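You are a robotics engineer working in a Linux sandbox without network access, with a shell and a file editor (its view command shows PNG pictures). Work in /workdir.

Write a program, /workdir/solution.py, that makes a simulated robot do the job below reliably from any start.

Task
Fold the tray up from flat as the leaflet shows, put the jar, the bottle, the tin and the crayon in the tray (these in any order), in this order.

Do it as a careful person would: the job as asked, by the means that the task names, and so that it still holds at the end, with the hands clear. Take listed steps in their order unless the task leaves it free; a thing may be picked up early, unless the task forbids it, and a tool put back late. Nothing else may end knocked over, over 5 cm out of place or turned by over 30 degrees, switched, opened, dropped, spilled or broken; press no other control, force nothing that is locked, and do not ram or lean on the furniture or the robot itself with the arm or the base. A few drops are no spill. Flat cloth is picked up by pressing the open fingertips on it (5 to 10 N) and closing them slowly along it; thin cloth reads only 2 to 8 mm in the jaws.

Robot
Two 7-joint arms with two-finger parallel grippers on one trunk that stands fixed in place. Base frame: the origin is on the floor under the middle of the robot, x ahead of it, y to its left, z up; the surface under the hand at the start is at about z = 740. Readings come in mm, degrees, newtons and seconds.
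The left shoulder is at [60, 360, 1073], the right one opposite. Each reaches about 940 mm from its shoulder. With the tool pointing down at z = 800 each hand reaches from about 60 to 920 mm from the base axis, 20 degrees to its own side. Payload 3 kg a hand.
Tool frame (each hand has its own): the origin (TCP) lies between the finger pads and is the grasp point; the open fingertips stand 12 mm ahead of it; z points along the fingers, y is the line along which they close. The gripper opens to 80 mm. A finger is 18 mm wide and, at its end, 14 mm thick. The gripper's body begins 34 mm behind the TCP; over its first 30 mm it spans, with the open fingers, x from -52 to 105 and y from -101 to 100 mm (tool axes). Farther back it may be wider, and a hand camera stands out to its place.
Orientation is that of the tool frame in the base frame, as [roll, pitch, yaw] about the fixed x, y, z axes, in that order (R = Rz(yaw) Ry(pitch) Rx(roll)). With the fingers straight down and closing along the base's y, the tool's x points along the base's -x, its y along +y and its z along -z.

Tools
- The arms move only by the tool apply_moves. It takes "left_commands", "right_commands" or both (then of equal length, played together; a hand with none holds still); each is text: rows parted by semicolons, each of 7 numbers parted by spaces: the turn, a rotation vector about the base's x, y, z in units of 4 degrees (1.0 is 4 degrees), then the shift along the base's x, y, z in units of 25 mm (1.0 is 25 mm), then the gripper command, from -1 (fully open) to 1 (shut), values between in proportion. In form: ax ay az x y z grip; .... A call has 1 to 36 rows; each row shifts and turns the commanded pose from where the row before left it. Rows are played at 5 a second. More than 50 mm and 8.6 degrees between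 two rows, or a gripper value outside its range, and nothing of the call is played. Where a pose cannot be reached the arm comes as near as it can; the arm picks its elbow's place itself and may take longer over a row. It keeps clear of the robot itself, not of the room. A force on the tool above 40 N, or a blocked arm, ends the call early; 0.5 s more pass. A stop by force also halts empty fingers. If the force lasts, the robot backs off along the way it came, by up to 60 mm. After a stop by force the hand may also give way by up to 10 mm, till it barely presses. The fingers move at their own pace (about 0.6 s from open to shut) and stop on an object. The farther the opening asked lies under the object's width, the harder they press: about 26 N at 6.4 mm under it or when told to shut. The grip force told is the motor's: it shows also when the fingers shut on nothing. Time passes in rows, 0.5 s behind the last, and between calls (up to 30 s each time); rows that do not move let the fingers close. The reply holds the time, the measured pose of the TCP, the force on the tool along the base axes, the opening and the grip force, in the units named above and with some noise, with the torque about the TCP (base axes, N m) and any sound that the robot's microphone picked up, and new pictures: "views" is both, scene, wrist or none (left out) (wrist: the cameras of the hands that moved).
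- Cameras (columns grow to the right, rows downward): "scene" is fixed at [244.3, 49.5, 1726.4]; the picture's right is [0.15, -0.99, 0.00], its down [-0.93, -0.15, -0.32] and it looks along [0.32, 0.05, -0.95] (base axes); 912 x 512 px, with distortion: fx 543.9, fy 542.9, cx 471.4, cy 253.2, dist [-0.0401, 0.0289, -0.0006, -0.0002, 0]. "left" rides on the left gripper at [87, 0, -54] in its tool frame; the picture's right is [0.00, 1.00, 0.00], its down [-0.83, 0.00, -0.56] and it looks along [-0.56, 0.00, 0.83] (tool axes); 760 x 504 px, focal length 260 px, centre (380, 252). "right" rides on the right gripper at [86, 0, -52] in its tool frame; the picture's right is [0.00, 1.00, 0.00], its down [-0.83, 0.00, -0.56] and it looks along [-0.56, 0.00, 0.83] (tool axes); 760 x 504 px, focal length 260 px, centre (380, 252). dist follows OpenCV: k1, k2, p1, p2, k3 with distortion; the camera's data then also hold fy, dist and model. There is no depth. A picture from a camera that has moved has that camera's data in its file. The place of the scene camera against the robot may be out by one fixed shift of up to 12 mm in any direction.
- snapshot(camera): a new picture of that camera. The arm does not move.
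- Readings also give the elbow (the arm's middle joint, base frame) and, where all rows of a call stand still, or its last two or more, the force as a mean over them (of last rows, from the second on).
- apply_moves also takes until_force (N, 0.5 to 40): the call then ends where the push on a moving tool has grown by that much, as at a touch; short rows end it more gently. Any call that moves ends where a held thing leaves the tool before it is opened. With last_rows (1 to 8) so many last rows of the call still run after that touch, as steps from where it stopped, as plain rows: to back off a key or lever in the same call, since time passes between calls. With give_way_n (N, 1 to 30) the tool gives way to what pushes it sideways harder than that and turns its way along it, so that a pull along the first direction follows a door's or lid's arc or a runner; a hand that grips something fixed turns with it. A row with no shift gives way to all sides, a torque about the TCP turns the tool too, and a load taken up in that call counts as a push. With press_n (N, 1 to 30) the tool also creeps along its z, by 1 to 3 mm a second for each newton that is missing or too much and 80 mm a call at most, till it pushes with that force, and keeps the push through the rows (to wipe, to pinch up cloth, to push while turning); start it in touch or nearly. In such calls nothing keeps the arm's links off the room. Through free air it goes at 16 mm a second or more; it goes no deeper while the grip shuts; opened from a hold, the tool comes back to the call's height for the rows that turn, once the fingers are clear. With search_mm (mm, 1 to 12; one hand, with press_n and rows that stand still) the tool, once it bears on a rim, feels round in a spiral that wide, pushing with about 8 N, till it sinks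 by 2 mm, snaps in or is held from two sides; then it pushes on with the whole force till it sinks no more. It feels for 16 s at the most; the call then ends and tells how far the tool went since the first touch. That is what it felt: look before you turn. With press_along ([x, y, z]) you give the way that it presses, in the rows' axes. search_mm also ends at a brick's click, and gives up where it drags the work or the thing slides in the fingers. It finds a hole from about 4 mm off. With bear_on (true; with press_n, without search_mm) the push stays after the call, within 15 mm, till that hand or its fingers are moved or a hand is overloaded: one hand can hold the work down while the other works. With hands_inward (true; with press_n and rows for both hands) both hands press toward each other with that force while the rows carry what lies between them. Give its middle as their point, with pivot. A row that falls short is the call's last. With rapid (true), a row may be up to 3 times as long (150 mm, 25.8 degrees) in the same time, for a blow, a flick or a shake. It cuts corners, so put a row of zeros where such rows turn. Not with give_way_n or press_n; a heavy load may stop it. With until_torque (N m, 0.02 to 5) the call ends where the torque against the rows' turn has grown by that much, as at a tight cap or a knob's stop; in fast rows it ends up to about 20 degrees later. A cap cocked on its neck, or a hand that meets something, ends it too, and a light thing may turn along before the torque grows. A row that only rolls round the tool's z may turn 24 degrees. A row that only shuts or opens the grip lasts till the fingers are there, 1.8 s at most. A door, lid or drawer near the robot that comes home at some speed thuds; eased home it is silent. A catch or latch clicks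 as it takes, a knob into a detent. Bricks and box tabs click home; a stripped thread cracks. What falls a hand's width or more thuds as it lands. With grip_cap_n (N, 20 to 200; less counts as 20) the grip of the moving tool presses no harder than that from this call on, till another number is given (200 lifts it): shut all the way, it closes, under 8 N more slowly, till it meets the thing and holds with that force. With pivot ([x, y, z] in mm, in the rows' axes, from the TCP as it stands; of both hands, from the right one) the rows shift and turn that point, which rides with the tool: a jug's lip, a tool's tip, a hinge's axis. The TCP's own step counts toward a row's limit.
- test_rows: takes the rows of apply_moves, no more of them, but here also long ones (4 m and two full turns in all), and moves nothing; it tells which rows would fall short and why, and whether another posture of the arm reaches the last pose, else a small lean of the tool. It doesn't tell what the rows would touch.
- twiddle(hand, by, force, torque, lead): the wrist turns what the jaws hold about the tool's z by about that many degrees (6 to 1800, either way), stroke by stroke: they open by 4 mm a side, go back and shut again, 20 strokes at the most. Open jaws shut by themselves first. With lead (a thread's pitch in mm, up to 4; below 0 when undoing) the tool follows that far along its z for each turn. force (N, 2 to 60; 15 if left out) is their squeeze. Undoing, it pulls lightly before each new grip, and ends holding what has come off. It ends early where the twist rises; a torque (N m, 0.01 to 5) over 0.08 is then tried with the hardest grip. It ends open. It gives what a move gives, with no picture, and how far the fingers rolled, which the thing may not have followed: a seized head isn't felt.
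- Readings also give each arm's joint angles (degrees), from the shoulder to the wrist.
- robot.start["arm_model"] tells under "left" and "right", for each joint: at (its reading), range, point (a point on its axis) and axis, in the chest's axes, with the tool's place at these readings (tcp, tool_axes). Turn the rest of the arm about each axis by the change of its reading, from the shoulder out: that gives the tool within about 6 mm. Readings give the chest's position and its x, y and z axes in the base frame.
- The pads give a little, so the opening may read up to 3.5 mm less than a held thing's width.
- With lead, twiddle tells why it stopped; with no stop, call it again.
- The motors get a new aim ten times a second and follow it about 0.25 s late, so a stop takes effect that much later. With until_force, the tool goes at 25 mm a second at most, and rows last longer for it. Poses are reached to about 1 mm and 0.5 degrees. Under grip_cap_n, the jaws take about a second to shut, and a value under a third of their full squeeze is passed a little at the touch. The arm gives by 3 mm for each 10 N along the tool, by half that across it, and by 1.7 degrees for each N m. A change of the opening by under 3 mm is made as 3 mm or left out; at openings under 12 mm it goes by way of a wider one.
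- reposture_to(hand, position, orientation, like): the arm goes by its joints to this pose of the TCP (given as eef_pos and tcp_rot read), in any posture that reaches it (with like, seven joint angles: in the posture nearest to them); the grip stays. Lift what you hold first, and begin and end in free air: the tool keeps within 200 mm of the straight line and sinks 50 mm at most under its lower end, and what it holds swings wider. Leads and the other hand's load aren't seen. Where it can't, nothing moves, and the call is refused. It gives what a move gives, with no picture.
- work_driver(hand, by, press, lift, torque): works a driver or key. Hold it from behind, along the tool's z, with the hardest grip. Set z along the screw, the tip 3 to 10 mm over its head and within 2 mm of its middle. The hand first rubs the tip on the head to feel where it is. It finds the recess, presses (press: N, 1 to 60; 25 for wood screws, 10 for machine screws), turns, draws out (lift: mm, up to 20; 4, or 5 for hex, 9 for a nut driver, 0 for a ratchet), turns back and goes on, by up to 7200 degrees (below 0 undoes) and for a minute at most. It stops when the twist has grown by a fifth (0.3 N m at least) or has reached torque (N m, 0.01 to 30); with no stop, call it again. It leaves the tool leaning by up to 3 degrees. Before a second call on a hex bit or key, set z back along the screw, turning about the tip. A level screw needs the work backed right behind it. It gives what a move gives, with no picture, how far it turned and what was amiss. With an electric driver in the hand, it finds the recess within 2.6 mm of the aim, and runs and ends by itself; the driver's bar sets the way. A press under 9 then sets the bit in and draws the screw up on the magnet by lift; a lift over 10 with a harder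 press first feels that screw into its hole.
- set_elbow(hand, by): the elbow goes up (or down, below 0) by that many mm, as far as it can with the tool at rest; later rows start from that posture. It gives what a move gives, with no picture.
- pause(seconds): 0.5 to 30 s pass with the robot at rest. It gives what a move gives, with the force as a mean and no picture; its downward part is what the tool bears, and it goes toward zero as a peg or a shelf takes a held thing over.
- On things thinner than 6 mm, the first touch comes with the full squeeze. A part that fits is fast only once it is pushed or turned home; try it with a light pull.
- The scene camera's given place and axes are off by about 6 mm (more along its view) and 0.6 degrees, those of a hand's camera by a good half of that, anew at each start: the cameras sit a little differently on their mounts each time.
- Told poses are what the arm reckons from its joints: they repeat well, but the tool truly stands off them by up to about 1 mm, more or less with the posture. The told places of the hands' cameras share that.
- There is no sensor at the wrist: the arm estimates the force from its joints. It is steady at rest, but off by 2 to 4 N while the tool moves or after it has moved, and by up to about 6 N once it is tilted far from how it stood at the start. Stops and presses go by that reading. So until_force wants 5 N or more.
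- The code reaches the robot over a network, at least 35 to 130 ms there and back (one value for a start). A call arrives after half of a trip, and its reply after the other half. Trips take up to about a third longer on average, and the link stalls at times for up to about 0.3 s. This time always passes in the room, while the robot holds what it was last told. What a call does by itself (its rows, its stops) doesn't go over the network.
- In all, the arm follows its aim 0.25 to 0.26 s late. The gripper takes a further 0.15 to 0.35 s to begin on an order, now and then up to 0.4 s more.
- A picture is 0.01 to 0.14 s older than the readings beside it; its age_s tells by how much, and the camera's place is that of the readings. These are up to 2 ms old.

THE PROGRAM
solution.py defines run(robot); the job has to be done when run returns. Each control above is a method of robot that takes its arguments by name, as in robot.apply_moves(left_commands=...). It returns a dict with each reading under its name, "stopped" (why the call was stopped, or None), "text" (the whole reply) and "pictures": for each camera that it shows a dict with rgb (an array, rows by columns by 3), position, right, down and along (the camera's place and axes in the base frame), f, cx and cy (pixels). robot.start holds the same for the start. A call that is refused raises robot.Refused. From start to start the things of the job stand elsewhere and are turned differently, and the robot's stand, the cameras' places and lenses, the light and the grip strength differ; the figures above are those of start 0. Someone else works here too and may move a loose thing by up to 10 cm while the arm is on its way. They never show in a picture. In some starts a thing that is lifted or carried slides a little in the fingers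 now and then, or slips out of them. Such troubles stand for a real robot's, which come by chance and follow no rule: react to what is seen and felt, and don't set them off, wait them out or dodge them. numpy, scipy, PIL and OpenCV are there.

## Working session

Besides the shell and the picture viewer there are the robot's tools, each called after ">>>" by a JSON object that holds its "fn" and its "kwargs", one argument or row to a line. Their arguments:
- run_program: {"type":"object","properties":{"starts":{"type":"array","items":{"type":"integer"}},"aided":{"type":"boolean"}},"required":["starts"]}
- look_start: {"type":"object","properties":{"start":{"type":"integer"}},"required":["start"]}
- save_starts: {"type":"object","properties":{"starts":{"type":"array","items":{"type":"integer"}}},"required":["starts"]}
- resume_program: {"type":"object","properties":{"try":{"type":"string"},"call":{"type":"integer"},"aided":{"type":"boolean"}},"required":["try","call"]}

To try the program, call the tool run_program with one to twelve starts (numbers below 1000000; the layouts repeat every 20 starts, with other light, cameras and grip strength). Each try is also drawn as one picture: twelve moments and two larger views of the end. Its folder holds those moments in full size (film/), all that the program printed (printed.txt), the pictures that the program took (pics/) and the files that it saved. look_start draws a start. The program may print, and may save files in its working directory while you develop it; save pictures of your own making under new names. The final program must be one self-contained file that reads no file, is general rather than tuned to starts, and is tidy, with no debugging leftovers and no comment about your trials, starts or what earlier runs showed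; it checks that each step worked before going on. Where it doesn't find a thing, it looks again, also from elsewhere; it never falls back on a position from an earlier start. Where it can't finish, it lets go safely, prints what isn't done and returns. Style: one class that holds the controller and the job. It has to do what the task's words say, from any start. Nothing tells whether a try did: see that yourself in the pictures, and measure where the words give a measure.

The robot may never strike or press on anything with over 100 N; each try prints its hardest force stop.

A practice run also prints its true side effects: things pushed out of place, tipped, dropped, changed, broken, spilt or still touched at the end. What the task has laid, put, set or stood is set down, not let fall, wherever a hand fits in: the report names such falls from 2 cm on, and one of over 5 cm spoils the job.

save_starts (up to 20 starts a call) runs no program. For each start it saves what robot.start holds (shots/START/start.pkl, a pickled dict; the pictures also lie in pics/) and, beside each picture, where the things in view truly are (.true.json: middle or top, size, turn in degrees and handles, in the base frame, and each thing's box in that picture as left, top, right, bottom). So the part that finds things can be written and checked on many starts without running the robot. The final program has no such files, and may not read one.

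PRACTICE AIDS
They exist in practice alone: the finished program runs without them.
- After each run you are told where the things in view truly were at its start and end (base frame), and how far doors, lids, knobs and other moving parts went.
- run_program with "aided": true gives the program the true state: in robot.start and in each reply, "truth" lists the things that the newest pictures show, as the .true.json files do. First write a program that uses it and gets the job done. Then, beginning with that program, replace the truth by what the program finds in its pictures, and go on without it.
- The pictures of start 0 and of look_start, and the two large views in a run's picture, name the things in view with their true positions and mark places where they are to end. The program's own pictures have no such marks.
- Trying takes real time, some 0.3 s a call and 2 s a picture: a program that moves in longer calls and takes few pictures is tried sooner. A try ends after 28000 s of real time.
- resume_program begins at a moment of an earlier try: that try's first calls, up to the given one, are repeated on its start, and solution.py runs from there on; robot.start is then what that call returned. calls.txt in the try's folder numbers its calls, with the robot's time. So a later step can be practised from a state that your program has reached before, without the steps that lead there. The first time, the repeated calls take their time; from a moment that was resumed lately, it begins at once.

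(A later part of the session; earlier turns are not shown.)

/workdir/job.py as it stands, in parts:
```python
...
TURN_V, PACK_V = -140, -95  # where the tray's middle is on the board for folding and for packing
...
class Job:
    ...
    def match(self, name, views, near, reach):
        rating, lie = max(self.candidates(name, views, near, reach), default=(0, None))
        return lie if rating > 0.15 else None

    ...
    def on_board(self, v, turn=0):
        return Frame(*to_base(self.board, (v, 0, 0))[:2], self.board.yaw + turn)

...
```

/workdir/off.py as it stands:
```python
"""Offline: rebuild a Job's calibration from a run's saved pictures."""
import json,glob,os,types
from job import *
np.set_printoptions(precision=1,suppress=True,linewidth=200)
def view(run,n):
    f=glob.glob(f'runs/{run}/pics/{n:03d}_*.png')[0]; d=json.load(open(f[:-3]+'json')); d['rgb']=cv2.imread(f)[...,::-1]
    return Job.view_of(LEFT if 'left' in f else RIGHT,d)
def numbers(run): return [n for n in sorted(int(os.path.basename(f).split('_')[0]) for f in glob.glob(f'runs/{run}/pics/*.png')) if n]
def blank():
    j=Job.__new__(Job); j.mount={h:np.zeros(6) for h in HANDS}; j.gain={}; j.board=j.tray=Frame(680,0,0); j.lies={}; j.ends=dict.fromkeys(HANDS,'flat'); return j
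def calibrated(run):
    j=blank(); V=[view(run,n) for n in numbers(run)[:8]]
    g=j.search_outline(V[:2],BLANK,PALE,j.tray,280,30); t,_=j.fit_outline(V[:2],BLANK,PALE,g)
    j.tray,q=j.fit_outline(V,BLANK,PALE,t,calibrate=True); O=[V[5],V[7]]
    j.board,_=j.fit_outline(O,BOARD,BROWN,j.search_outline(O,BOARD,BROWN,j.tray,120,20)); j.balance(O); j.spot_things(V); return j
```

>>> {"fn": "run_program", "kwargs": {
  "starts": [80,81,82,83,84,85,86,87,88,89],
  "aided": false
}}

```text
start 80: the program ran to its end; ended at 922 s after 514 calls; force stops 0; side effects: none; picture: runs/072_start80/film.png
truly, at the start (base frame, mm): tray middle [610.0, 150.0, 759.0], turned -90.0 degrees; jar middle [660.0, 481.0, 784.0], turned -46.0 degrees; tray inside top [614.0, 150.0, 761.0], turned -90.0 degrees; bottle middle [771.0, -107.0, 784.0], turned 103.0 degrees; tin middle [570.0, 428.0, 770.0], turned -179.0 degrees; crayon middle [523.0, -148.0, 767.0], turned 35.0 degrees; tray left front ear middle [516.0, 285.0, 759.0], turned to 0.0 degrees (shut 90.0, open 0.0); tray front wall middle [514.0, 150.0, 759.0], turned to 0.0 degrees (shut 90.0, open 0.0); tray left wall top middle [610.0, 320.0, 759.0], turned to 0.0 degrees (shut 90.0, open 0.0); tray left outer wall middle [610.0, 288.0, 759.0], turned to 0.0 degrees (shut 90.0, open 0.0); tray left inner wall middle [610.0, 352.0, 759.0], turned to 0.0 degrees (shut 90.0, open 0.0); tray right front ear middle [516.0, 15.0, 759.0], turned to 0.0 degrees (shut 90.0, open 0.0); tray right inner wall middle [610.0, -52.0, 759.0], turned to 0.0 degrees (shut 90.0, open 0.0); tray right wall top middle [610.0, -20.0, 759.0], turned to 0.0 degrees (shut 90.0, open 0.0); tray right outer wall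 middle [610.0, 12.0, 759.0], turned to 0.0 degrees (shut 90.0, open 0.0); touch-up tray board middle [635.0, 150.0, 749.0], turned -90.0 degrees
truly, at the end (base frame, mm): tray middle [539.0, 152.0, 759.0], turned 90.0 degrees; jar middle [570.0, 190.0, 787.0], turned -60.0 degrees; tray inside top [535.0, 152.0, 761.0], turned 90.0 degrees; bottle middle [572.0, 111.0, 787.0], turned 88.0 degrees; tin middle [512.0, 187.0, 773.0], turned 166.0 degrees; crayon middle [519.0, 98.0, 770.0], turned 90.0 degrees; tray right wall top middle [540.0, 257.0, 818.0], turned to 88.4 degrees (shut 90.0, open 0.0); tray left wall top middle [539.0, 46.0, 818.0], turned to 89.7 degrees (shut 90.0, open 0.0); tray right outer wall middle [540.0, 260.0, 789.0], turned to 89.5 degrees (shut 90.0, open 0.0); tray left outer wall middle [539.0, 43.0, 789.0], turned to 89.5 degrees (shut 90.0, open 0.0); tray right inner wall middle [540.0, 253.0, 789.0], turned to 90.9 degrees (shut 90.0, open 0.0); tray left inner wall middle [539.0, 50.0, 789.0], turned to 89.6 degrees (shut 90.0, open 0.0); tray back wall middle [473.0, 152.0, 789.0], turned to 90.1 degrees (shut 90.0, open 0.0); tray front wall middle [606.0, 152.0, 789.0], turned to 89.6 degrees (shut 90.0, open 0.0)
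truly, parts that move: tray left front ear turns from 90 (shut) to 0 (open) degrees: 0 at the start, -21.6 to 148.2 on the way, 89.6 at the end; tray front wall turns from 90 (shut) to 0 (open) degrees: 0 at the start, 0 to 144 on the way, 89.6 at the end; tray left wall top turns from 90 (shut) to 0 (open) degrees: 0 at the start, 0 to 99.9 on the way, 89.7 at the end; tray left outer wall turns from 90 (shut) to 0 (open) degrees: 0 at the start, -0.1 to 90.4 on the way, 89.5 at the end; tray left inner wall turns from 90 (shut) to 0 (open) degrees: 0 at the start, 0 to 109.1 on the way, 89.6 at the end; tray right front ear turns from 90 (shut) to 0 (open) degrees: 0 at the start, -21.6 to 147.5 on the way, 89.6 at the end; tray right inner wall turns from 90 (shut) to 0 (open) degrees: 0 at the start, 0 to 111.2 on the way, 90.9 at the end; tray right wall top turns from 90 (shut) to 0 (open) degrees: 0 at the start, 0 to 89.6 on the way, 88.4 at the end
The tray is folded and holds all four things.

start 81: the program ran to its end; ended at 978 s after 526 calls; force stops 0; side effects: none; picture: runs/072_start81/film.png
truly, at the start (base frame, mm): tray middle [597.0, -42.0, 759.0], turned -92.0 degrees; jar middle [700.0, 231.0, 784.0], turned 14.0 degrees; tray inside top [601.0, -42.0, 761.0], turned -92.0 degrees; bottle middle [682.0, -344.0, 784.0], turned -58.0 degrees; tin middle [466.0, 194.0, 770.0], turned 72.0 degrees; crayon middle [496.0, -379.0, 767.0], turned 121.0 degrees; tray left front ear middle [506.0, 95.0, 759.0], turned to 0.0 degrees (shut 90.0, open 0.0); tray right inner wall middle [591.0, -244.0, 759.0], turned to 0.0 degrees (shut 90.0, open 0.0); tray left inner wall middle [602.0, 160.0, 759.0], turned to 0.0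 degrees (shut 90.0, open 0.0); tray right wall top middle [592.0, -212.0, 759.0], turned to 0.0 degrees (shut 90.0, open 0.0); tray left wall top middle [601.0, 128.0, 759.0], turned to 0.0 degrees (shut 90.0, open 0.0); tray right outer wall middle [593.0, -179.0, 759.0], turned to 0.0 degrees (shut 90.0, open 0.0); tray left outer wall middle [600.0, 96.0, 759.0], turned to 0.0 degrees (shut 90.0, open 0.0); tray right front ear middle [499.0, -174.0, 759.0], turned to 0.0 degrees (shut 90.0, open 0.0); tray right back ear middle [687.0, -179.0, 759.0], turned to 0.0 degrees (shut 90.0, open 0.0); tray front wall middle [501.0, -39.0, 759.0], turned to 0.0 degrees (shut 90.0, open 0.0)
truly, at the end (base frame, mm): tray middle [526.0, -39.0, 759.0], turned 88.0 degrees; jar middle [559.0, 1.0, 787.0], turned 28.0 degrees; tray inside top [522.0, -39.0, 761.0], turned 88.0 degrees; bottle middle [556.0, -80.0, 787.0], turned -59.0 degrees; tin middle [498.0, -3.0, 773.0], turned 99.0 degrees; crayon middle [504.0, -92.0, 770.0], turned -91.0 degrees; tray left wall top middle [523.0, -144.0, 818.0], turned to 89.2 degrees (shut 90.0, open 0.0); tray right wall top middle [529.0, 66.0, 818.0], turned to 87.8 degrees (shut 90.0, open 0.0); tray left outer wall middle [523.0, -147.0, 789.0], turned to 89.5 degrees (shut 90.0, open 0.0); tray right outer wall middle [529.0, 70.0, 789.0], turned to 89.5 degrees (shut 90.0, open 0.0); tray right inner wall middle [529.0, 63.0, 789.0], turned to 91.5 degrees (shut 90.0, open 0.0); tray left inner wall middle [523.0, -140.0, 789.0], turned to 90.1 degrees (shut 90.0, open 0.0); tray back wall middle [459.0, -37.0, 789.0], turned to 90.0 degrees (shut 90.0, open 0.0); tray front wall middle [592.0, -41.0, 789.0], turned to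 89.4 degrees (shut 90.0, open 0.0)
truly, parts that move: tray left front ear turns from 90 (shut) to 0 (open) degrees: 0 at the start, -21.5 to 147.4 on the way, 89.6 at the end; tray right inner wall turns from 90 (shut) to 0 (open) degrees: 0 at the start, 0 to 112.4 on the way, 91.5 at the end; tray left inner wall turns from 90 (shut) to 0 (open) degrees: 0 at the start, 0 to 110.1 on the way, 90.1 at the end; tray right wall top turns from 90 (shut) to 0 (open) degrees: 0 at the start, 0 to 89.6 on the way, 87.8 at the end; tray left wall top turns from 90 (shut) to 0 (open) degrees: 0 at the start, 0 to 99.8 on the way, 89.2 at the end; tray right outer wall turns from 90 (shut) to 0 (open) degrees: 0 at the start, 0 to 90.4 on the way, 89.5 at the end; tray left outer wall turns from 90 (shut) to 0 (open) degrees: 0 at the start, 0 to 90.4 on the way, 89.5 at the end; tray right front ear turns from 90 (shut) to 0 (open) degrees: 0 at the start, -21.5 to 148.1 on the way, 89.6 at the end
The tray is folded and holds all four things.

start 82: the program ran to its end; ended at 964 s after 505 calls; force stops 0; side effects: none; picture: runs/072_start82/film.png
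truly, at the start (base frame, mm): tray middle [595.0, 75.0, 759.0], turned -90.0 degrees; jar middle [742.0, 308.0, 784.0], turned 155.0 degrees; tray inside top [599.0, 75.0, 761.0], turned -90.0 degrees; bottle middle [751.0, -200.0, 784.0], turned -33.0 degrees; tin middle [550.0, 406.0, 770.0], turned -21.0 degrees; crayon middle [535.0, -281.0, 765.0], turned 82.0 degrees; tray right inner wall middle [595.0, -126.0, 759.0], turned to -0.0 degrees (shut 90.0, open 0.0); tray right wall top middle [595.0, -95.0, 759.0], turned to -0.0 degrees (shut 90.0, open 0.0); tray right outer wall middle [595.0, -62.0, 759.0], turned to 0.0 degrees (shut 90.0, open 0.0); tray right front ear middle [501.0, -59.0, 759.0], turned to 0.0 degrees (shut 90.0, open 0.0); tray right back ear middle [689.0, -60.0, 759.0], turned to 0.0 degrees (shut 90.0, open 0.0); tray left inner wall middle [596.0, 277.0, 759.0], turned to -0.0 degrees (shut 90.0, open 0.0); tray left wall top middle [596.0, 245.0, 759.0], turned to -0.0 degrees (shut 90.0, open 0.0); tray left outer wall middle [596.0, 213.0, 759.0], turned to 0.0 degrees (shut 90.0, open 0.0); tray left front ear middle [501.0, 210.0, 759.0], turned to 0.0 degrees (shut 90.0, open 0.0); tray left back ear middle [690.0, 210.0, 759.0], turned to 0.0 degrees (shut 90.0, open 0.0)
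truly, at the end (base frame, mm): tray middle [525.0, 78.0, 759.0], turned 90.0 degrees; jar middle [556.0, 117.0, 787.0], turned 156.0 degrees; tray inside top [521.0, 78.0, 761.0], turned 90.0 degrees; bottle middle [558.0, 38.0, 787.0], turned -48.0 degrees; tin middle [499.0, 114.0, 773.0], turned -21.0 degrees; crayon middle [507.0, 24.0, 770.0], turned 91.0 degrees; tray right wall top middle [524.0, 183.0, 818.0], turned to 90.3 degrees (shut 90.0, open 0.0); tray left wall top middle [526.0, -27.0, 817.0], turned to 90.7 degrees (shut 90.0, open 0.0); tray right outer wall middle [524.0, 186.0, 789.0], turned to 89.5 degrees (shut 90.0, open 0.0); tray left outer wall middle [526.0, -31.0, 789.0], turned to 89.5 degrees (shut 90.0, open 0.0); tray right inner wall middle [524.0, 179.0, 789.0], turned to 89.0 degrees (shut 90.0, open 0.0); tray left inner wall middle [526.0, -23.0, 789.0], turned to 88.6 degrees (shut 90.0, open 0.0); tray back wall middle [459.0, 77.0, 789.0], turned to 90.3 degrees (shut 90.0, open 0.0); tray front wall middle [592.0, 78.0, 789.0], turned to 89.6 degrees (shut 90.0, open 0.0)
truly, parts that move: tray right inner wall turns from 90 (shut) to 0 (open) degrees: -0 at the start, -0 to 109.2 on the way, 89 at the end; tray right wall top turns from 90 (shut) to 0 (open) degrees: -0 at the start, -0 to 93.7 on the way, 90.3 at the end; tray right outer wall turns from 90 (shut) to 0 (open) degrees: 0 at the start, 0 to 90.2 on the way, 89.5 at the end; tray right front ear turns from 90 (shut) to 0 (open) degrees: 0 at the start, -22.6 to 147.4 on the way, 89.6 at the end; tray right back ear turns from 90 (shut) to 0 (open) degrees: 0 at the start, -23.9 to 147.6 on the way, 89.6 at the end; tray left inner wall turns from 90 (shut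) to 0 (open) degrees: -0 at the start, -0 to 109 on the way, 88.6 at the end; tray left wall top turns from 90 (shut) to 0 (open) degrees: -0 at the start, -0 to 99.6 on the way, 90.7 at the end; tray left outer wall turns from 90 (shut) to 0 (open) degrees: 0 at the start, 0 to 90.4 on the way, 89.5 at the end
The tray is folded and holds all four things.

start 83: the program ran to its end; ended at 912 s after 519 calls; force stops 0; side effects: none; picture: runs/072_start83/film.png
truly, at the start (base frame, mm): tray middle [706.0, 117.0, 759.0], turned -90.0 degrees; jar middle [825.0, 462.0, 784.0], turned 122.0 degrees; tray inside top [710.0, 117.0, 761.0], turned -90.0 degrees; bottle middle [755.0, -160.0, 784.0], turned -127.0 degrees; tin middle [622.0, 386.0, 770.0], turned 76.0 degrees; crayon middle [659.0, -210.0, 767.0], turned 159.0 degrees; tray left front ear middle [612.0, 252.0, 759.0], turned to 0.0 degrees (shut 90.0, open 0.0); tray front wall middle [610.0, 117.0, 759.0], turned to -0.0 degrees (shut 90.0, open 0.0); tray left outer wall middle [706.0, 255.0, 759.0], turned to 0.0 degrees (shut 90.0, open 0.0); tray left wall top middle [706.0, 287.0, 759.0], turned to -0.0 degrees (shut 90.0, open 0.0); tray left inner wall middle [706.0, 319.0, 759.0], turned to -0.0 degrees (shut 90.0, open 0.0); tray right inner wall middle [705.0, -85.0, 759.0], turned to -0.0 degrees (shut 90.0, open 0.0); tray right front ear middle [611.0, -17.0, 759.0], turned to 0.0 degrees (shut 90.0, open 0.0); tray right wall top middle [706.0, -53.0, 759.0], turned to -0.0 degrees (shut 90.0, open 0.0); tray right outer wall middle [706.0, -20.0, 759.0], turned to 0.0 degrees (shut 90.0, open 0.0); touch-up tray board middle [731.0, 117.0, 749.0],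 turned -90.0 degrees
truly, at the end (base frame, mm): tray middle [637.0, 119.0, 759.0], turned 90.0 degrees; jar middle [669.0, 157.0, 787.0], turned 107.0 degrees; tray inside top [633.0, 119.0, 761.0], turned 90.0 degrees; bottle middle [669.0, 75.0, 787.0], turned -142.0 degrees; tin middle [610.0, 152.0, 773.0], turned 76.0 degrees; crayon middle [619.0, 63.0, 770.0], turned -89.0 degrees; tray right wall top middle [636.0, 224.0, 818.0], turned to 87.8 degrees (shut 90.0, open 0.0); tray left wall top middle [638.0, 14.0, 817.0], turned to 91.0 degrees (shut 90.0, open 0.0); tray right outer wall middle [636.0, 227.0, 789.0], turned to 89.5 degrees (shut 90.0, open 0.0); tray left outer wall middle [638.0, 10.0, 789.0], turned to 89.5 degrees (shut 90.0, open 0.0); tray right inner wall middle [636.0, 220.0, 789.0], turned to 91.5 degrees (shut 90.0, open 0.0); tray left inner wall middle [638.0, 18.0, 789.0], turned to 88.3 degrees (shut 90.0, open 0.0); tray back wall middle [570.0, 118.0, 789.0], turned to 90.4 degrees (shut 90.0, open 0.0); tray front wall middle [703.0, 119.0, 789.0], turned to 89.5 degrees (shut 90.0, open 0.0)
truly, parts that move: tray left front ear turns from 90 (shut) to 0 (open) degrees: 0 at the start, -19.1 to 146.5 on the way, 89.6 at the end; tray front wall turns from 90 (shut) to 0 (open) degrees: -0 at the start, -0 to 143.1 on the way, 89.5 at the end; tray left outer wall turns from 90 (shut) to 0 (open) degrees: 0 at the start, 0 to 90.4 on the way, 89.5 at the end; tray left wall top turns from 90 (shut) to 0 (open) degrees: -0 at the start, -0 to 99.9 on the way, 91 at the end; tray left inner wall turns from 90 (shut) to 0 (open) degrees: -0 at the start, -0 to 107.7 on the way, 88.3 at the end; tray right inner wall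 turns from 90 (shut) to 0 (open) degrees: -0 at the start, -0.2 to 120.8 on the way, 91.5 at the end; tray right front ear turns from 90 (shut) to 0 (open) degrees: 0 at the start, -18.5 to 148.1 on the way, 89.6 at the end; tray right wall top turns from 90 (shut) to 0 (open) degrees: -0 at the start, -0.1 to 89.6 on the way, 87.8 at the end
The tray is folded and holds all four things.

start 84: the program ran to its end; ended at 977 s after 505 calls; force stops 0; side effects: none; picture: runs/072_start84/film.png
truly, at the start (base frame, mm): tray middle [658.0, 41.0, 759.0], turned -90.0 degrees; jar middle [817.0, 283.0, 784.0], turned -125.0 degrees; tray inside top [662.0, 41.0, 761.0], turned -90.0 degrees; bottle middle [786.0, -271.0, 784.0], turned 117.0 degrees; tin middle [533.0, 359.0, 770.0], turned 179.0 degrees; crayon middle [551.0, -250.0, 767.0], turned 115.0 degrees; tray right front ear middle [564.0, -93.0, 759.0], turned to 0.0 degrees (shut 90.0, open 0.0); tray right inner wall middle [658.0, -161.0, 759.0], turned to 0.0 degrees (shut 90.0, open 0.0); tray right wall top middle [658.0, -129.0, 759.0], turned to 0.0 degrees (shut 90.0, open 0.0); tray right outer wall middle [658.0, -96.0, 759.0], turned to 0.0 degrees (shut 90.0, open 0.0); tray left front ear middle [564.0, 176.0, 759.0], turned to 0.0 degrees (shut 90.0, open 0.0); tray left inner wall middle [658.0, 243.0, 759.0], turned to 0.0 degrees (shut 90.0, open 0.0); tray left wall top middle [658.0, 211.0, 759.0], turned to 0.0 degrees (shut 90.0, open 0.0); tray left outer wall middle [658.0, 179.0, 759.0], turned to 0.0 degrees (shut 90.0, open 0.0); tray front wall middle [562.0, 41.0, 759.0], turned to 0.0 degrees (shut 90.0, open 0.0); tray right back ear middle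 [752.0, -94.0, 759.0], turned to 0.0 degrees (shut 90.0, open 0.0)
truly, at the end (base frame, mm): tray middle [589.0, 42.0, 759.0], turned 91.0 degrees; jar middle [622.0, 80.0, 787.0], turned -109.0 degrees; tray inside top [585.0, 42.0, 761.0], turned 91.0 degrees; bottle middle [621.0, 1.0, 787.0], turned 118.0 degrees; tin middle [564.0, 78.0, 773.0], turned 179.0 degrees; crayon middle [571.0, -11.0, 770.0], turned -89.0 degrees; tray right wall top middle [588.0, 147.0, 818.0], turned to 90.4 degrees (shut 90.0, open 0.0); tray left wall top middle [590.0, -63.0, 817.0], turned to 90.4 degrees (shut 90.0, open 0.0); tray right outer wall middle [588.0, 151.0, 789.0], turned to 89.5 degrees (shut 90.0, open 0.0); tray left outer wall middle [590.0, -67.0, 789.0], turned to 89.5 degrees (shut 90.0, open 0.0); tray right inner wall middle [588.0, 143.0, 789.0], turned to 88.9 degrees (shut 90.0, open 0.0); tray left inner wall middle [590.0, -59.0, 789.0], turned to 88.9 degrees (shut 90.0, open 0.0); tray back wall middle [523.0, 41.0, 789.0], turned to 90.2 degrees (shut 90.0, open 0.0); tray front wall middle [656.0, 43.0, 789.0], turned to 89.5 degrees (shut 90.0, open 0.0); appliance branch middle [565.0, 337.0, 570.0], turned -90.0 degrees
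truly, parts that move: tray right front ear turns from 90 (shut) to 0 (open) degrees: 0 at the start, -22.3 to 149.8 on the way, 89.6 at the end; tray right inner wall turns from 90 (shut) to 0 (open) degrees: 0 at the start, 0 to 104 on the way, 88.9 at the end; tray right wall top turns from 90 (shut) to 0 (open) degrees: 0 at the start, 0 to 96.3 on the way, 90.4 at the end; tray right outer wall turns from 90 (shut) to 0 (open) degrees: 0 at the start, 0 to 90.4 on the way, 89.5 at the end; tray left front ear turns from 90 (shut) to 0 (open) degrees: 0 at the start, -22.5 to 148.2 on the way, 89.6 at the end; tray left inner wall turns from 90 (shut) to 0 (open) degrees: 0 at the start, 0 to 110.4 on the way, 88.9 at the end; tray left wall top turns from 90 (shut) to 0 (open) degrees: 0 at the start, 0 to 99.7 on the way, 90.4 at the end; tray left outer wall turns from 90 (shut) to 0 (open) degrees: 0 at the start, 0 to 90.4 on the way, 89.5 at the end
The tray is folded and holds all four things.

start 85: the program ran to its end; ended at 1071 s after 596 calls; force stops 0; side effects: none; picture: runs/072_start85/film.png
truly, at the start (base frame, mm): tray middle [695.0, 131.0, 759.0], turned -92.0 degrees; jar middle [855.0, 384.0, 784.0], turned 117.0 degrees; tray inside top [699.0, 131.0, 761.0], turned -92.0 degrees; bottle middle [810.0, -141.0, 784.0], turned -49.0 degrees; tin middle [575.0, 374.0, 770.0], turned -93.0 degrees; crayon middle [542.0, -140.0, 767.0], turned -59.0 degrees; tray left front ear middle [606.0, 269.0, 759.0], turned to 0.0 degrees (shut 90.0, open 0.0); tray right inner wall middle [687.0, -71.0, 759.0], turned to 0.0 degrees (shut 90.0, open 0.0); tray right wall top middle [688.0, -39.0, 759.0], turned to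 0.0 degrees (shut 90.0, open 0.0); tray right front ear middle [595.0, 0.0, 759.0], turned to 0.0 degrees (shut 90.0, open 0.0); tray right outer wall middle [689.0, -7.0, 759.0], turned to 0.0 degrees (shut 90.0, open 0.0); tray front wall middle [599.0, 135.0, 759.0], turned to 0.0 degrees (shut 90.0, open 0.0); tray left outer wall middle [700.0, 268.0, 759.0], turned to 0.0 degrees (shut 90.0, open 0.0); tray left wall top middle [702.0, 300.0, 759.0], turned to 0.0 degrees (shut 90.0, open 0.0); tray left inner wall middle [703.0, 332.0, 759.0], turned to 0.0 degrees (shut 90.0, open 0.0); tray right back ear middle [784.0, -8.0, 759.0], turned to 0.0 degrees (shut 90.0, open 0.0)
truly, at the end (base frame, mm): tray middle [624.0, 134.0, 759.0], turned 88.0 degrees; jar middle [657.0, 171.0, 787.0], turned 118.0 degrees; tray inside top [620.0, 134.0, 761.0], turned 88.0 degrees; bottle middle [655.0, 93.0, 787.0], turned -83.0 degrees; tin middle [599.0, 171.0, 773.0], turned -112.0 degrees; crayon middle [602.0, 84.0, 770.0], turned -93.0 degrees; tray left wall top middle [621.0, 29.0, 817.0], turned to 90.5 degrees (shut 90.0, open 0.0); tray right wall top middle [628.0, 239.0, 818.0], turned to 88.3 degrees (shut 90.0, open 0.0); tray left outer wall middle [621.0, 25.0, 789.0], turned to 89.5 degrees (shut 90.0, open 0.0); tray right outer wall middle [628.0, 242.0, 789.0], turned to 89.5 degrees (shut 90.0, open 0.0); tray left inner wall middle [621.0, 32.0, 789.0], turned to 88.8 degrees (shut 90.0, open 0.0); tray right inner wall middle [628.0, 235.0, 789.0], turned to 91.0 degrees (shut 90.0, open 0.0); tray back wall middle [558.0, 136.0, 789.0], turned to 90.2 degrees (shut 90.0, open 0.0); tray front wall middle [691.0, 131.0, 789.0], turned to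 89.7 degrees (shut 90.0, open 0.0)
truly, parts that move: tray left front ear turns from 90 (shut) to 0 (open) degrees: 0 at the start, -19.3 to 142.8 on the way, 89.6 at the end; tray right inner wall turns from 90 (shut) to 0 (open) degrees: 0 at the start, 0 to 113.5 on the way, 91 at the end; tray right wall top turns from 90 (shut) to 0 (open) degrees: 0 at the start, 0 to 89.5 on the way, 88.3 at the end; tray right front ear turns from 90 (shut) to 0 (open) degrees: 0 at the start, -19.3 to 143 on the way, 89.6 at the end; tray right outer wall turns from 90 (shut) to 0 (open) degrees: 0 at the start, 0 to 90.4 on the way, 89.5 at the end; tray front wall turns from 90 (shut) to 0 (open) degrees: 0 at the start, 0 to 143.2 on the way, 89.7 at the end; tray left outer wall turns from 90 (shut) to 0 (open) degrees: 0 at the start, 0 to 90.4 on the way, 89.5 at the end; tray left wall top turns from 90 (shut) to 0 (open) degrees: 0 at the start, 0 to 99.9 on the way, 90.5 at the end
While putting the tin in the tray: the tin is not in the fingers
The tray is folded and holds all four things.

start 86: the program ran to its end; ended at 992 s after 561 calls; force stops 0; side effects: none; picture: runs/072_start86/film.png
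truly, at the start (base frame, mm): tray middle [750.0, 57.0, 759.0], turned -91.0 degrees; jar middle [884.0, 339.0, 784.0], turned -35.0 degrees; tray inside top [754.0, 57.0, 761.0], turned -91.0 degrees; bottle middle [850.0, -227.0, 784.0], turned 98.0 degrees; tin middle [622.0, 310.0, 770.0], turned -96.0 degrees; crayon middle [695.0, -271.0, 767.0], turned -171.0 degrees; tray right front ear middle [654.0, -76.0, 759.0], turned to 0.0 degrees (shut 90.0, open 0.0); tray right inner wall middle [747.0, -144.0, 759.0], turned to 0.0 degrees (shut 90.0, open 0.0); tray right wall top middle [747.0, -112.0, 759.0], turned to 0.0 degrees (shut 90.0, open 0.0); tray right outer wall middle [748.0, -80.0, 759.0], turned to 0.0 degrees (shut 90.0, open 0.0); tray left front ear middle [658.0, 194.0, 759.0], turned to 0.0 degrees (shut 90.0, open 0.0); tray front wall middle [655.0, 59.0, 759.0], turned to 0.0 degrees (shut 90.0, open 0.0); tray left inner wall middle [754.0, 259.0, 759.0], turned to 0.0 degrees (shut 90.0, open 0.0); tray left wall top middle [753.0, 227.0, 759.0], turned to 0.0 degrees (shut 90.0, open 0.0); tray left outer wall middle [753.0, 195.0, 759.0], turned to 0.0 degrees (shut 90.0, open 0.0); tray right back ear middle [842.0, -79.0, 759.0], turned to 0.0 degrees (shut 90.0, open 0.0)
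truly, at the end (base frame, mm): tray middle [682.0, 57.0, 759.0], turned 89.0 degrees; jar middle [716.0, 94.0, 787.0], turned -37.0 degrees; tray inside top [678.0, 57.0, 761.0], turned 89.0 degrees; bottle middle [713.0, 15.0, 787.0], turned 65.0 degrees; tin middle [655.0, 93.0, 773.0], turned -98.0 degrees; crayon middle [661.0, 3.0, 770.0], turned -91.0 degrees; tray left wall top middle [680.0, -49.0, 818.0], turned to 89.5 degrees (shut 90.0, open 0.0); tray right wall top middle [684.0, 162.0, 818.0], turned to 90.2 degrees (shut 90.0, open 0.0); tray left outer wall middle [680.0, -52.0, 789.0], turned to 89.5 degrees (shut 90.0, open 0.0); tray right outer wall middle [684.0, 165.0, 789.0], turned to 89.5 degrees (shut 90.0, open 0.0); tray left inner wall middle [680.0, -45.0, 789.0], turned to 89.8 degrees (shut 90.0, open 0.0); tray right inner wall middle [684.0, 158.0, 789.0], turned to 89.1 degrees (shut 90.0, open 0.0); tray back wall middle [615.0, 58.0, 789.0], turned to 90.3 degrees (shut 90.0, open 0.0); tray front wall middle [748.0, 55.0, 789.0], turned to 89.4 degrees (shut 90.0, open 0.0)
truly, parts that move: tray right front ear turns from 90 (shut) to 0 (open) degrees: 0 at the start, -21.4 to 148.8 on the way, 89.6 at the end; tray right inner wall turns from 90 (shut) to 0 (open) degrees: 0 at the start, 0 to 110.3 on the way, 89.1 at the end; tray right wall top turns from 90 (shut) to 0 (open) degrees: 0 at the start, 0 to 91.8 on the way, 90.2 at the end; tray right outer wall turns from 90 (shut) to 0 (open) degrees: 0 at the start, 0 to 90.2 on the way, 89.5 at the end; tray left front ear turns from 90 (shut) to 0 (open) degrees: 0 at the start, -21.4 to 147 on the way, 89.6 at the end; tray front wall turns from 90 (shut) to 0 (open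) degrees: 0 at the start, 0 to 143.9 on the way, 89.4 at the end; tray left inner wall turns from 90 (shut) to 0 (open) degrees: 0 at the start, 0 to 110.3 on the way, 89.8 at the end; tray left wall top turns from 90 (shut) to 0 (open) degrees: 0 at the start, 0 to 99.9 on the way, 89.5 at the end
The tray is folded and holds all four things.

start 87: the program ran to its end; ended at 915 s after 508 calls; force stops 0; side effects: none; picture: runs/072_start87/film.png
truly, at the start (base frame, mm): tray middle [694.0, 93.0, 759.0], turned -92.0 degrees; jar middle [789.0, 493.0, 761.0], turned 177.0 degrees; tray inside top [698.0, 93.0, 761.0], turned -92.0 degrees; bottle middle [795.0, -237.0, 784.0], turned -102.0 degrees; tin middle [637.0, 419.0, 770.0], turned 26.0 degrees; crayon middle [570.0, -268.0, 749.0], turned 173.0 degrees; tray left front ear middle [604.0, 231.0, 759.0], turned to 0.0 degrees (shut 90.0, open 0.0); tray front wall middle [598.0, 97.0, 759.0], turned to -0.0 degrees (shut 90.0, open 0.0); tray right front ear middle [595.0, -38.0, 759.0], turned to 0.0 degrees (shut 90.0, open 0.0); tray left wall top middle [699.0, 263.0, 759.0], turned to -0.0 degrees (shut 90.0, open 0.0); tray left inner wall middle [701.0, 295.0, 759.0], turned to -0.0 degrees (shut 90.0, open 0.0); tray left outer wall middle [698.0, 231.0, 759.0], turned to 0.0 degrees (shut 90.0, open 0.0); tray right inner wall middle [687.0, -108.0, 759.0], turned to -0.0 degrees (shut 90.0, open 0.0); tray right wall top middle [688.0, -76.0, 759.0], turned to -0.0 degrees (shut 90.0, open 0.0); tray right outer wall middle [689.0, -44.0, 759.0], turned to 0.0 degrees (shut 90.0, open 0.0); touch-up tray board middle [719.0, 93.0, 749.0], turned -92.0 degrees
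truly, at the end (base frame, mm): tray middle [624.0, 98.0, 759.0], turned 88.0 degrees; jar middle [655.0, 133.0, 783.0], turned 176.0 degrees; tray inside top [620.0, 98.0, 761.0], turned 88.0 degrees; bottle middle [656.0, 56.0, 787.0], turned -118.0 degrees; tin middle [597.0, 133.0, 773.0], turned 23.0 degrees; crayon middle [602.0, 46.0, 770.0], turned -91.0 degrees; tray right wall top middle [627.0, 203.0, 817.0], turned to 90.4 degrees (shut 90.0, open 0.0); tray left wall top middle [621.0, -7.0, 817.0], turned to 90.6 degrees (shut 90.0, open 0.0); tray right outer wall middle [627.0, 207.0, 789.0], turned to 89.5 degrees (shut 90.0, open 0.0); tray left outer wall middle [621.0, -10.0, 789.0], turned to 89.5 degrees (shut 90.0, open 0.0); tray right inner wall middle [627.0, 200.0, 789.0], turned to 88.9 degrees (shut 90.0, open 0.0); tray left inner wall middle [621.0, -3.0, 789.0], turned to 88.7 degrees (shut 90.0, open 0.0); tray back wall middle [558.0, 100.0, 789.0], turned to 90.3 degrees (shut 90.0, open 0.0); tray front wall middle [691.0, 96.0, 789.0], turned to 89.7 degrees (shut 90.0, open 0.0); appliance branch middle [615.0, 386.0, 570.0], turned -90.0 degrees
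truly, parts that move: tray left front ear turns from 90 (shut) to 0 (open) degrees: 0 at the start, -21.3 to 147.5 on the way, 89.6 at the end; tray front wall turns from 90 (shut) to 0 (open) degrees: -0 at the start, -0 to 143.9 on the way, 89.7 at the end; tray right front ear turns from 90 (shut) to 0 (open) degrees: 0 at the start, -21.3 to 148.3 on the way, 89.6 at the end; tray left wall top turns from 90 (shut) to 0 (open) degrees: -0 at the start, -0 to 99.4 on the way, 90.6 at the end; tray left inner wall turns from 90 (shut) to 0 (open) degrees: -0 at the start, -0 to 107.3 on the way, 88.7 at the end; tray left outer wall turns from 90 (shut) to 0 (open) degrees: 0 at the start, 0 to 90.2 on the way, 89.5 at the end; tray right inner wall turns from 90 (shut) to 0 (open) degrees: -0 at the start, -0 to 110 on the way, 88.9 at the end; tray right wall top turns from 90 (shut) to 0 (open) degrees: -0 at the start, -0 to 91.4 on the way, 90.4 at the end
The tray is folded and holds all four things.

start 88: the program ran to its end; ended at 1012 s after 543 calls; force stops 0; side effects: none; picture: runs/072_start88/film.png
truly, at the start (base frame, mm): tray middle [693.0, -69.0, 759.0], turned -93.0 degrees; jar middle [862.0, 153.0, 784.0], turned -31.0 degrees; tray inside top [697.0, -69.0, 761.0], turned -93.0 degrees; bottle middle [832.0, -359.0, 784.0], turned -79.0 degrees; tin middle [592.0, 158.0, 770.0], turned 131.0 degrees; crayon middle [563.0, -378.0, 767.0], turned -175.0 degrees; tray left front ear middle [605.0, 70.0, 759.0], turned to 0.0 degrees (shut 90.0, open 0.0); tray right front ear middle [593.0, -199.0, 759.0], turned to 0.0 degrees (shut 90.0, open 0.0); tray left wall top middle [701.0, 100.0, 759.0], turned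 to 0.0 degrees (shut 90.0, open 0.0); tray left inner wall middle [703.0, 132.0, 759.0], turned to 0.0 degrees (shut 90.0, open 0.0); tray left outer wall middle [700.0, 68.0, 759.0], turned to 0.0 degrees (shut 90.0, open 0.0); tray front wall middle [598.0, -65.0, 759.0], turned to 0.0 degrees (shut 90.0, open 0.0); tray right inner wall middle [684.0, -271.0, 759.0], turned to 0.0 degrees (shut 90.0, open 0.0); tray right wall top middle [685.0, -239.0, 759.0], turned to 0.0 degrees (shut 90.0, open 0.0); tray right outer wall middle [687.0, -207.0, 759.0], turned to 0.0 degrees (shut 90.0, open 0.0); tray left back ear middle [794.0, 61.0, 759.0], turned to 0.0 degrees (shut 90.0, open 0.0)
truly, at the end (base frame, mm): tray middle [624.0, -65.0, 759.0], turned 87.0 degrees; jar middle [657.0, -28.0, 787.0], turned -5.0 degrees; tray inside top [620.0, -65.0, 761.0], turned 87.0 degrees; bottle middle [653.0, -108.0, 787.0], turned -81.0 degrees; tin middle [598.0, -27.0, 773.0], turned 156.0 degrees; crayon middle [603.0, -118.0, 770.0], turned -93.0 degrees; tray right wall top middle [628.0, 40.0, 817.0], turned to 90.5 degrees (shut 90.0, open 0.0); tray left wall top middle [619.0, -170.0, 818.0], turned to 90.3 degrees (shut 90.0, open 0.0); tray right outer wall middle [629.0, 43.0, 789.0], turned to 89.5 degrees (shut 90.0, open 0.0); tray left outer wall middle [618.0, -174.0, 789.0], turned to 89.5 degrees (shut 90.0, open 0.0); tray right inner wall middle [628.0, 36.0, 789.0], turned to 88.8 degrees (shut 90.0, open 0.0); tray back wall middle [557.0, -62.0, 789.0], turned to 90.2 degrees (shut 90.0, open 0.0); tray front wall middle [690.0, -68.0, 789.0], turned to 89.5 degrees (shut 90.0, open 0.0)
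truly, parts that move: tray left front ear turns from 90 (shut) to 0 (open) degrees: 0 at the start, -23.9 to 150.5 on the way, 89.6 at the end; tray right front ear turns from 90 (shut) to 0 (open) degrees: 0 at the start, -23.9 to 149.2 on the way, 89.6 at the end; tray left wall top turns from 90 (shut) to 0 (open) degrees: 0 at the start, 0 to 99.7 on the way, 90.3 at the end; tray left inner wall turns from 90 (shut) to 0 (open) degrees: 0 at the start, 0 to 109.5 on the way, 88.9 at the end; tray left outer wall turns from 90 (shut) to 0 (open) degrees: 0 at the start, 0 to 90.4 on the way, 89.5 at the end; tray front wall turns from 90 (shut) to 0 (open) degrees: 0 at the start, 0 to 144.8 on the way, 89.5 at the end; tray right inner wall turns from 90 (shut) to 0 (open) degrees: 0 at the start, 0 to 113.4 on the way, 88.8 at the end; tray right wall top turns from 90 (shut) to 0 (open) degrees: 0 at the start, 0 to 94.7 on the way, 90.5 at the end
The tray is folded and holds all four things.

start 89: the program ran to its end; ended at 943 s after 533 calls; force stops 0; side effects: none; picture: runs/072_start89/film.png
truly, at the start (base frame, mm): tray middle [702.0, 162.0, 759.0], turned -89.0 degrees; jar middle [783.0, 499.0, 784.0], turned -2.0 degrees; tray inside top [706.0, 162.0, 761.0], turned -89.0 degrees; bottle middle [862.0, -167.0, 784.0], turned 102.0 degrees; tin middle [582.0, 453.0, 770.0], turned 39.0 degrees; crayon middle [637.0, -177.0, 767.0], turned 82.0 degrees; tray right front ear middle [611.0, 25.0, 759.0], turned to 0.0 degrees (shut 90.0, open 0.0); tray right inner wall middle [707.0, -40.0, 759.0], turned to 0.0 degrees (shut 90.0, open 0.0); tray right wall top middle [706.0, -8.0, 759.0], turned to 0.0 degrees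 (shut 90.0, open 0.0); tray right outer wall middle [705.0, 24.0, 759.0], turned to 0.0 degrees (shut 90.0, open 0.0); tray left front ear middle [605.0, 294.0, 759.0], turned to 0.0 degrees (shut 90.0, open 0.0); tray front wall middle [607.0, 160.0, 759.0], turned to 0.0 degrees (shut 90.0, open 0.0); tray right back ear middle [800.0, 29.0, 759.0], turned to 0.0 degrees (shut 90.0, open 0.0); tray left outer wall middle [700.0, 299.0, 759.0], turned to 0.0 degrees (shut 90.0, open 0.0); touch-up tray board middle [727.0, 162.0, 749.0], turned -89.0 degrees; tray left wall top middle [699.0, 332.0, 759.0], turned to 0.0 degrees (shut 90.0, open 0.0)
truly, at the end (base frame, mm): tray middle [633.0, 161.0, 759.0], turned 92.0 degrees; jar middle [665.0, 201.0, 787.0], turned -11.0 degrees; tray inside top [629.0, 161.0, 761.0], turned 92.0 degrees; bottle middle [664.0, 122.0, 787.0], turned 83.0 degrees; tin middle [607.0, 196.0, 773.0], turned 12.0 degrees; crayon middle [616.0, 107.0, 770.0], turned 92.0 degrees; tray right wall top middle [630.0, 267.0, 818.0], turned to 90.1 degrees (shut 90.0, open 0.0); tray left wall top middle [636.0, 56.0, 818.0], turned to 90.2 degrees (shut 90.0, open 0.0); tray right outer wall middle [630.0, 270.0, 789.0], turned to 89.5 degrees (shut 90.0, open 0.0); tray left outer wall middle [636.0, 53.0, 789.0], turned to 89.5 degrees (shut 90.0, open 0.0); tray right inner wall middle [630.0, 263.0, 789.0], turned to 89.2 degrees (shut 90.0, open 0.0); tray left inner wall middle [636.0, 60.0, 789.0], turned to 89.1 degrees (shut 90.0, open 0.0); tray back wall middle [567.0, 160.0, 789.0], turned to 90.0 degrees (shut 90.0, open 0.0); tray front wall middle [700.0, 163.0, 789.0], turned to 89.5 degrees (shut 90.0, open 0.0)
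truly, parts that move: tray right front ear turns from 90 (shut) to 0 (open) degrees: 0 at the start, -20.3 to 147.6 on the way, 89.6 at the end; tray right inner wall turns from 90 (shut) to 0 (open) degrees: 0 at the start, 0 to 109.6 on the way, 89.2 at the end; tray right wall top turns from 90 (shut) to 0 (open) degrees: 0 at the start, 0 to 90.6 on the way, 90.1 at the end; tray right outer wall turns from 90 (shut) to 0 (open) degrees: 0 at the start, 0 to 90 on the way, 89.5 at the end; tray left front ear turns from 90 (shut) to 0 (open) degrees: 0 at the start, -20.3 to 148.8 on the way, 89.6 at the end; tray front wall turns from 90 (shut) to 0 (open) degrees: 0 at the start, 0 to 143.5 on the way, 89.5 at the end; tray right back ear turns from 90 (shut) to 0 (open) degrees: 0 at the start, -22.2 to 146.1 on the way, 89.6 at the end; tray left outer wall turns from 90 (shut) to 0 (open) degrees: 0 at the start, 0 to 90.4 on the way, 89.5 at the end
The tray is folded and holds all four things.
```

```bash
cd /workdir
cat > t20.py <<'EOF'
import sys
from off import *
r,name,lo=sys.argv[1],sys.argv[2],int(sys.argv[3]); j=calibrated(r); j.tray=j.on_board(PACK_V); p=np.array(j.lies[name][:3]); print('survey',p)
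for n in numbers(r):
    v=view(r,n)
    if n>=lo and v.position[2]<990:
        l=j.match(name,[v],v.position,260)
        if l: print(n,np.array(l),end=' | ')
EOF
python t20.py 072_start85 tin 380
```

```text
survey [574.1 375.2 770. ]
450 [457.1 432.4 752.    0.    0. ] | 453 [456.6 432.3 752.    0.    0. ] | 456 [456.5 432.3 752.    0.    0. ] | 475 [372.1 462.7 752.    0.    0. ] | 479 [371.7 463.1 752.    0.    0. ] | 483 [372.  462.9 752.    0.    0. ] | 486 [371.4 463.2 752.    0.    0. ] | 489 [371.8 462.8 752.    0.    0. ] | 
```

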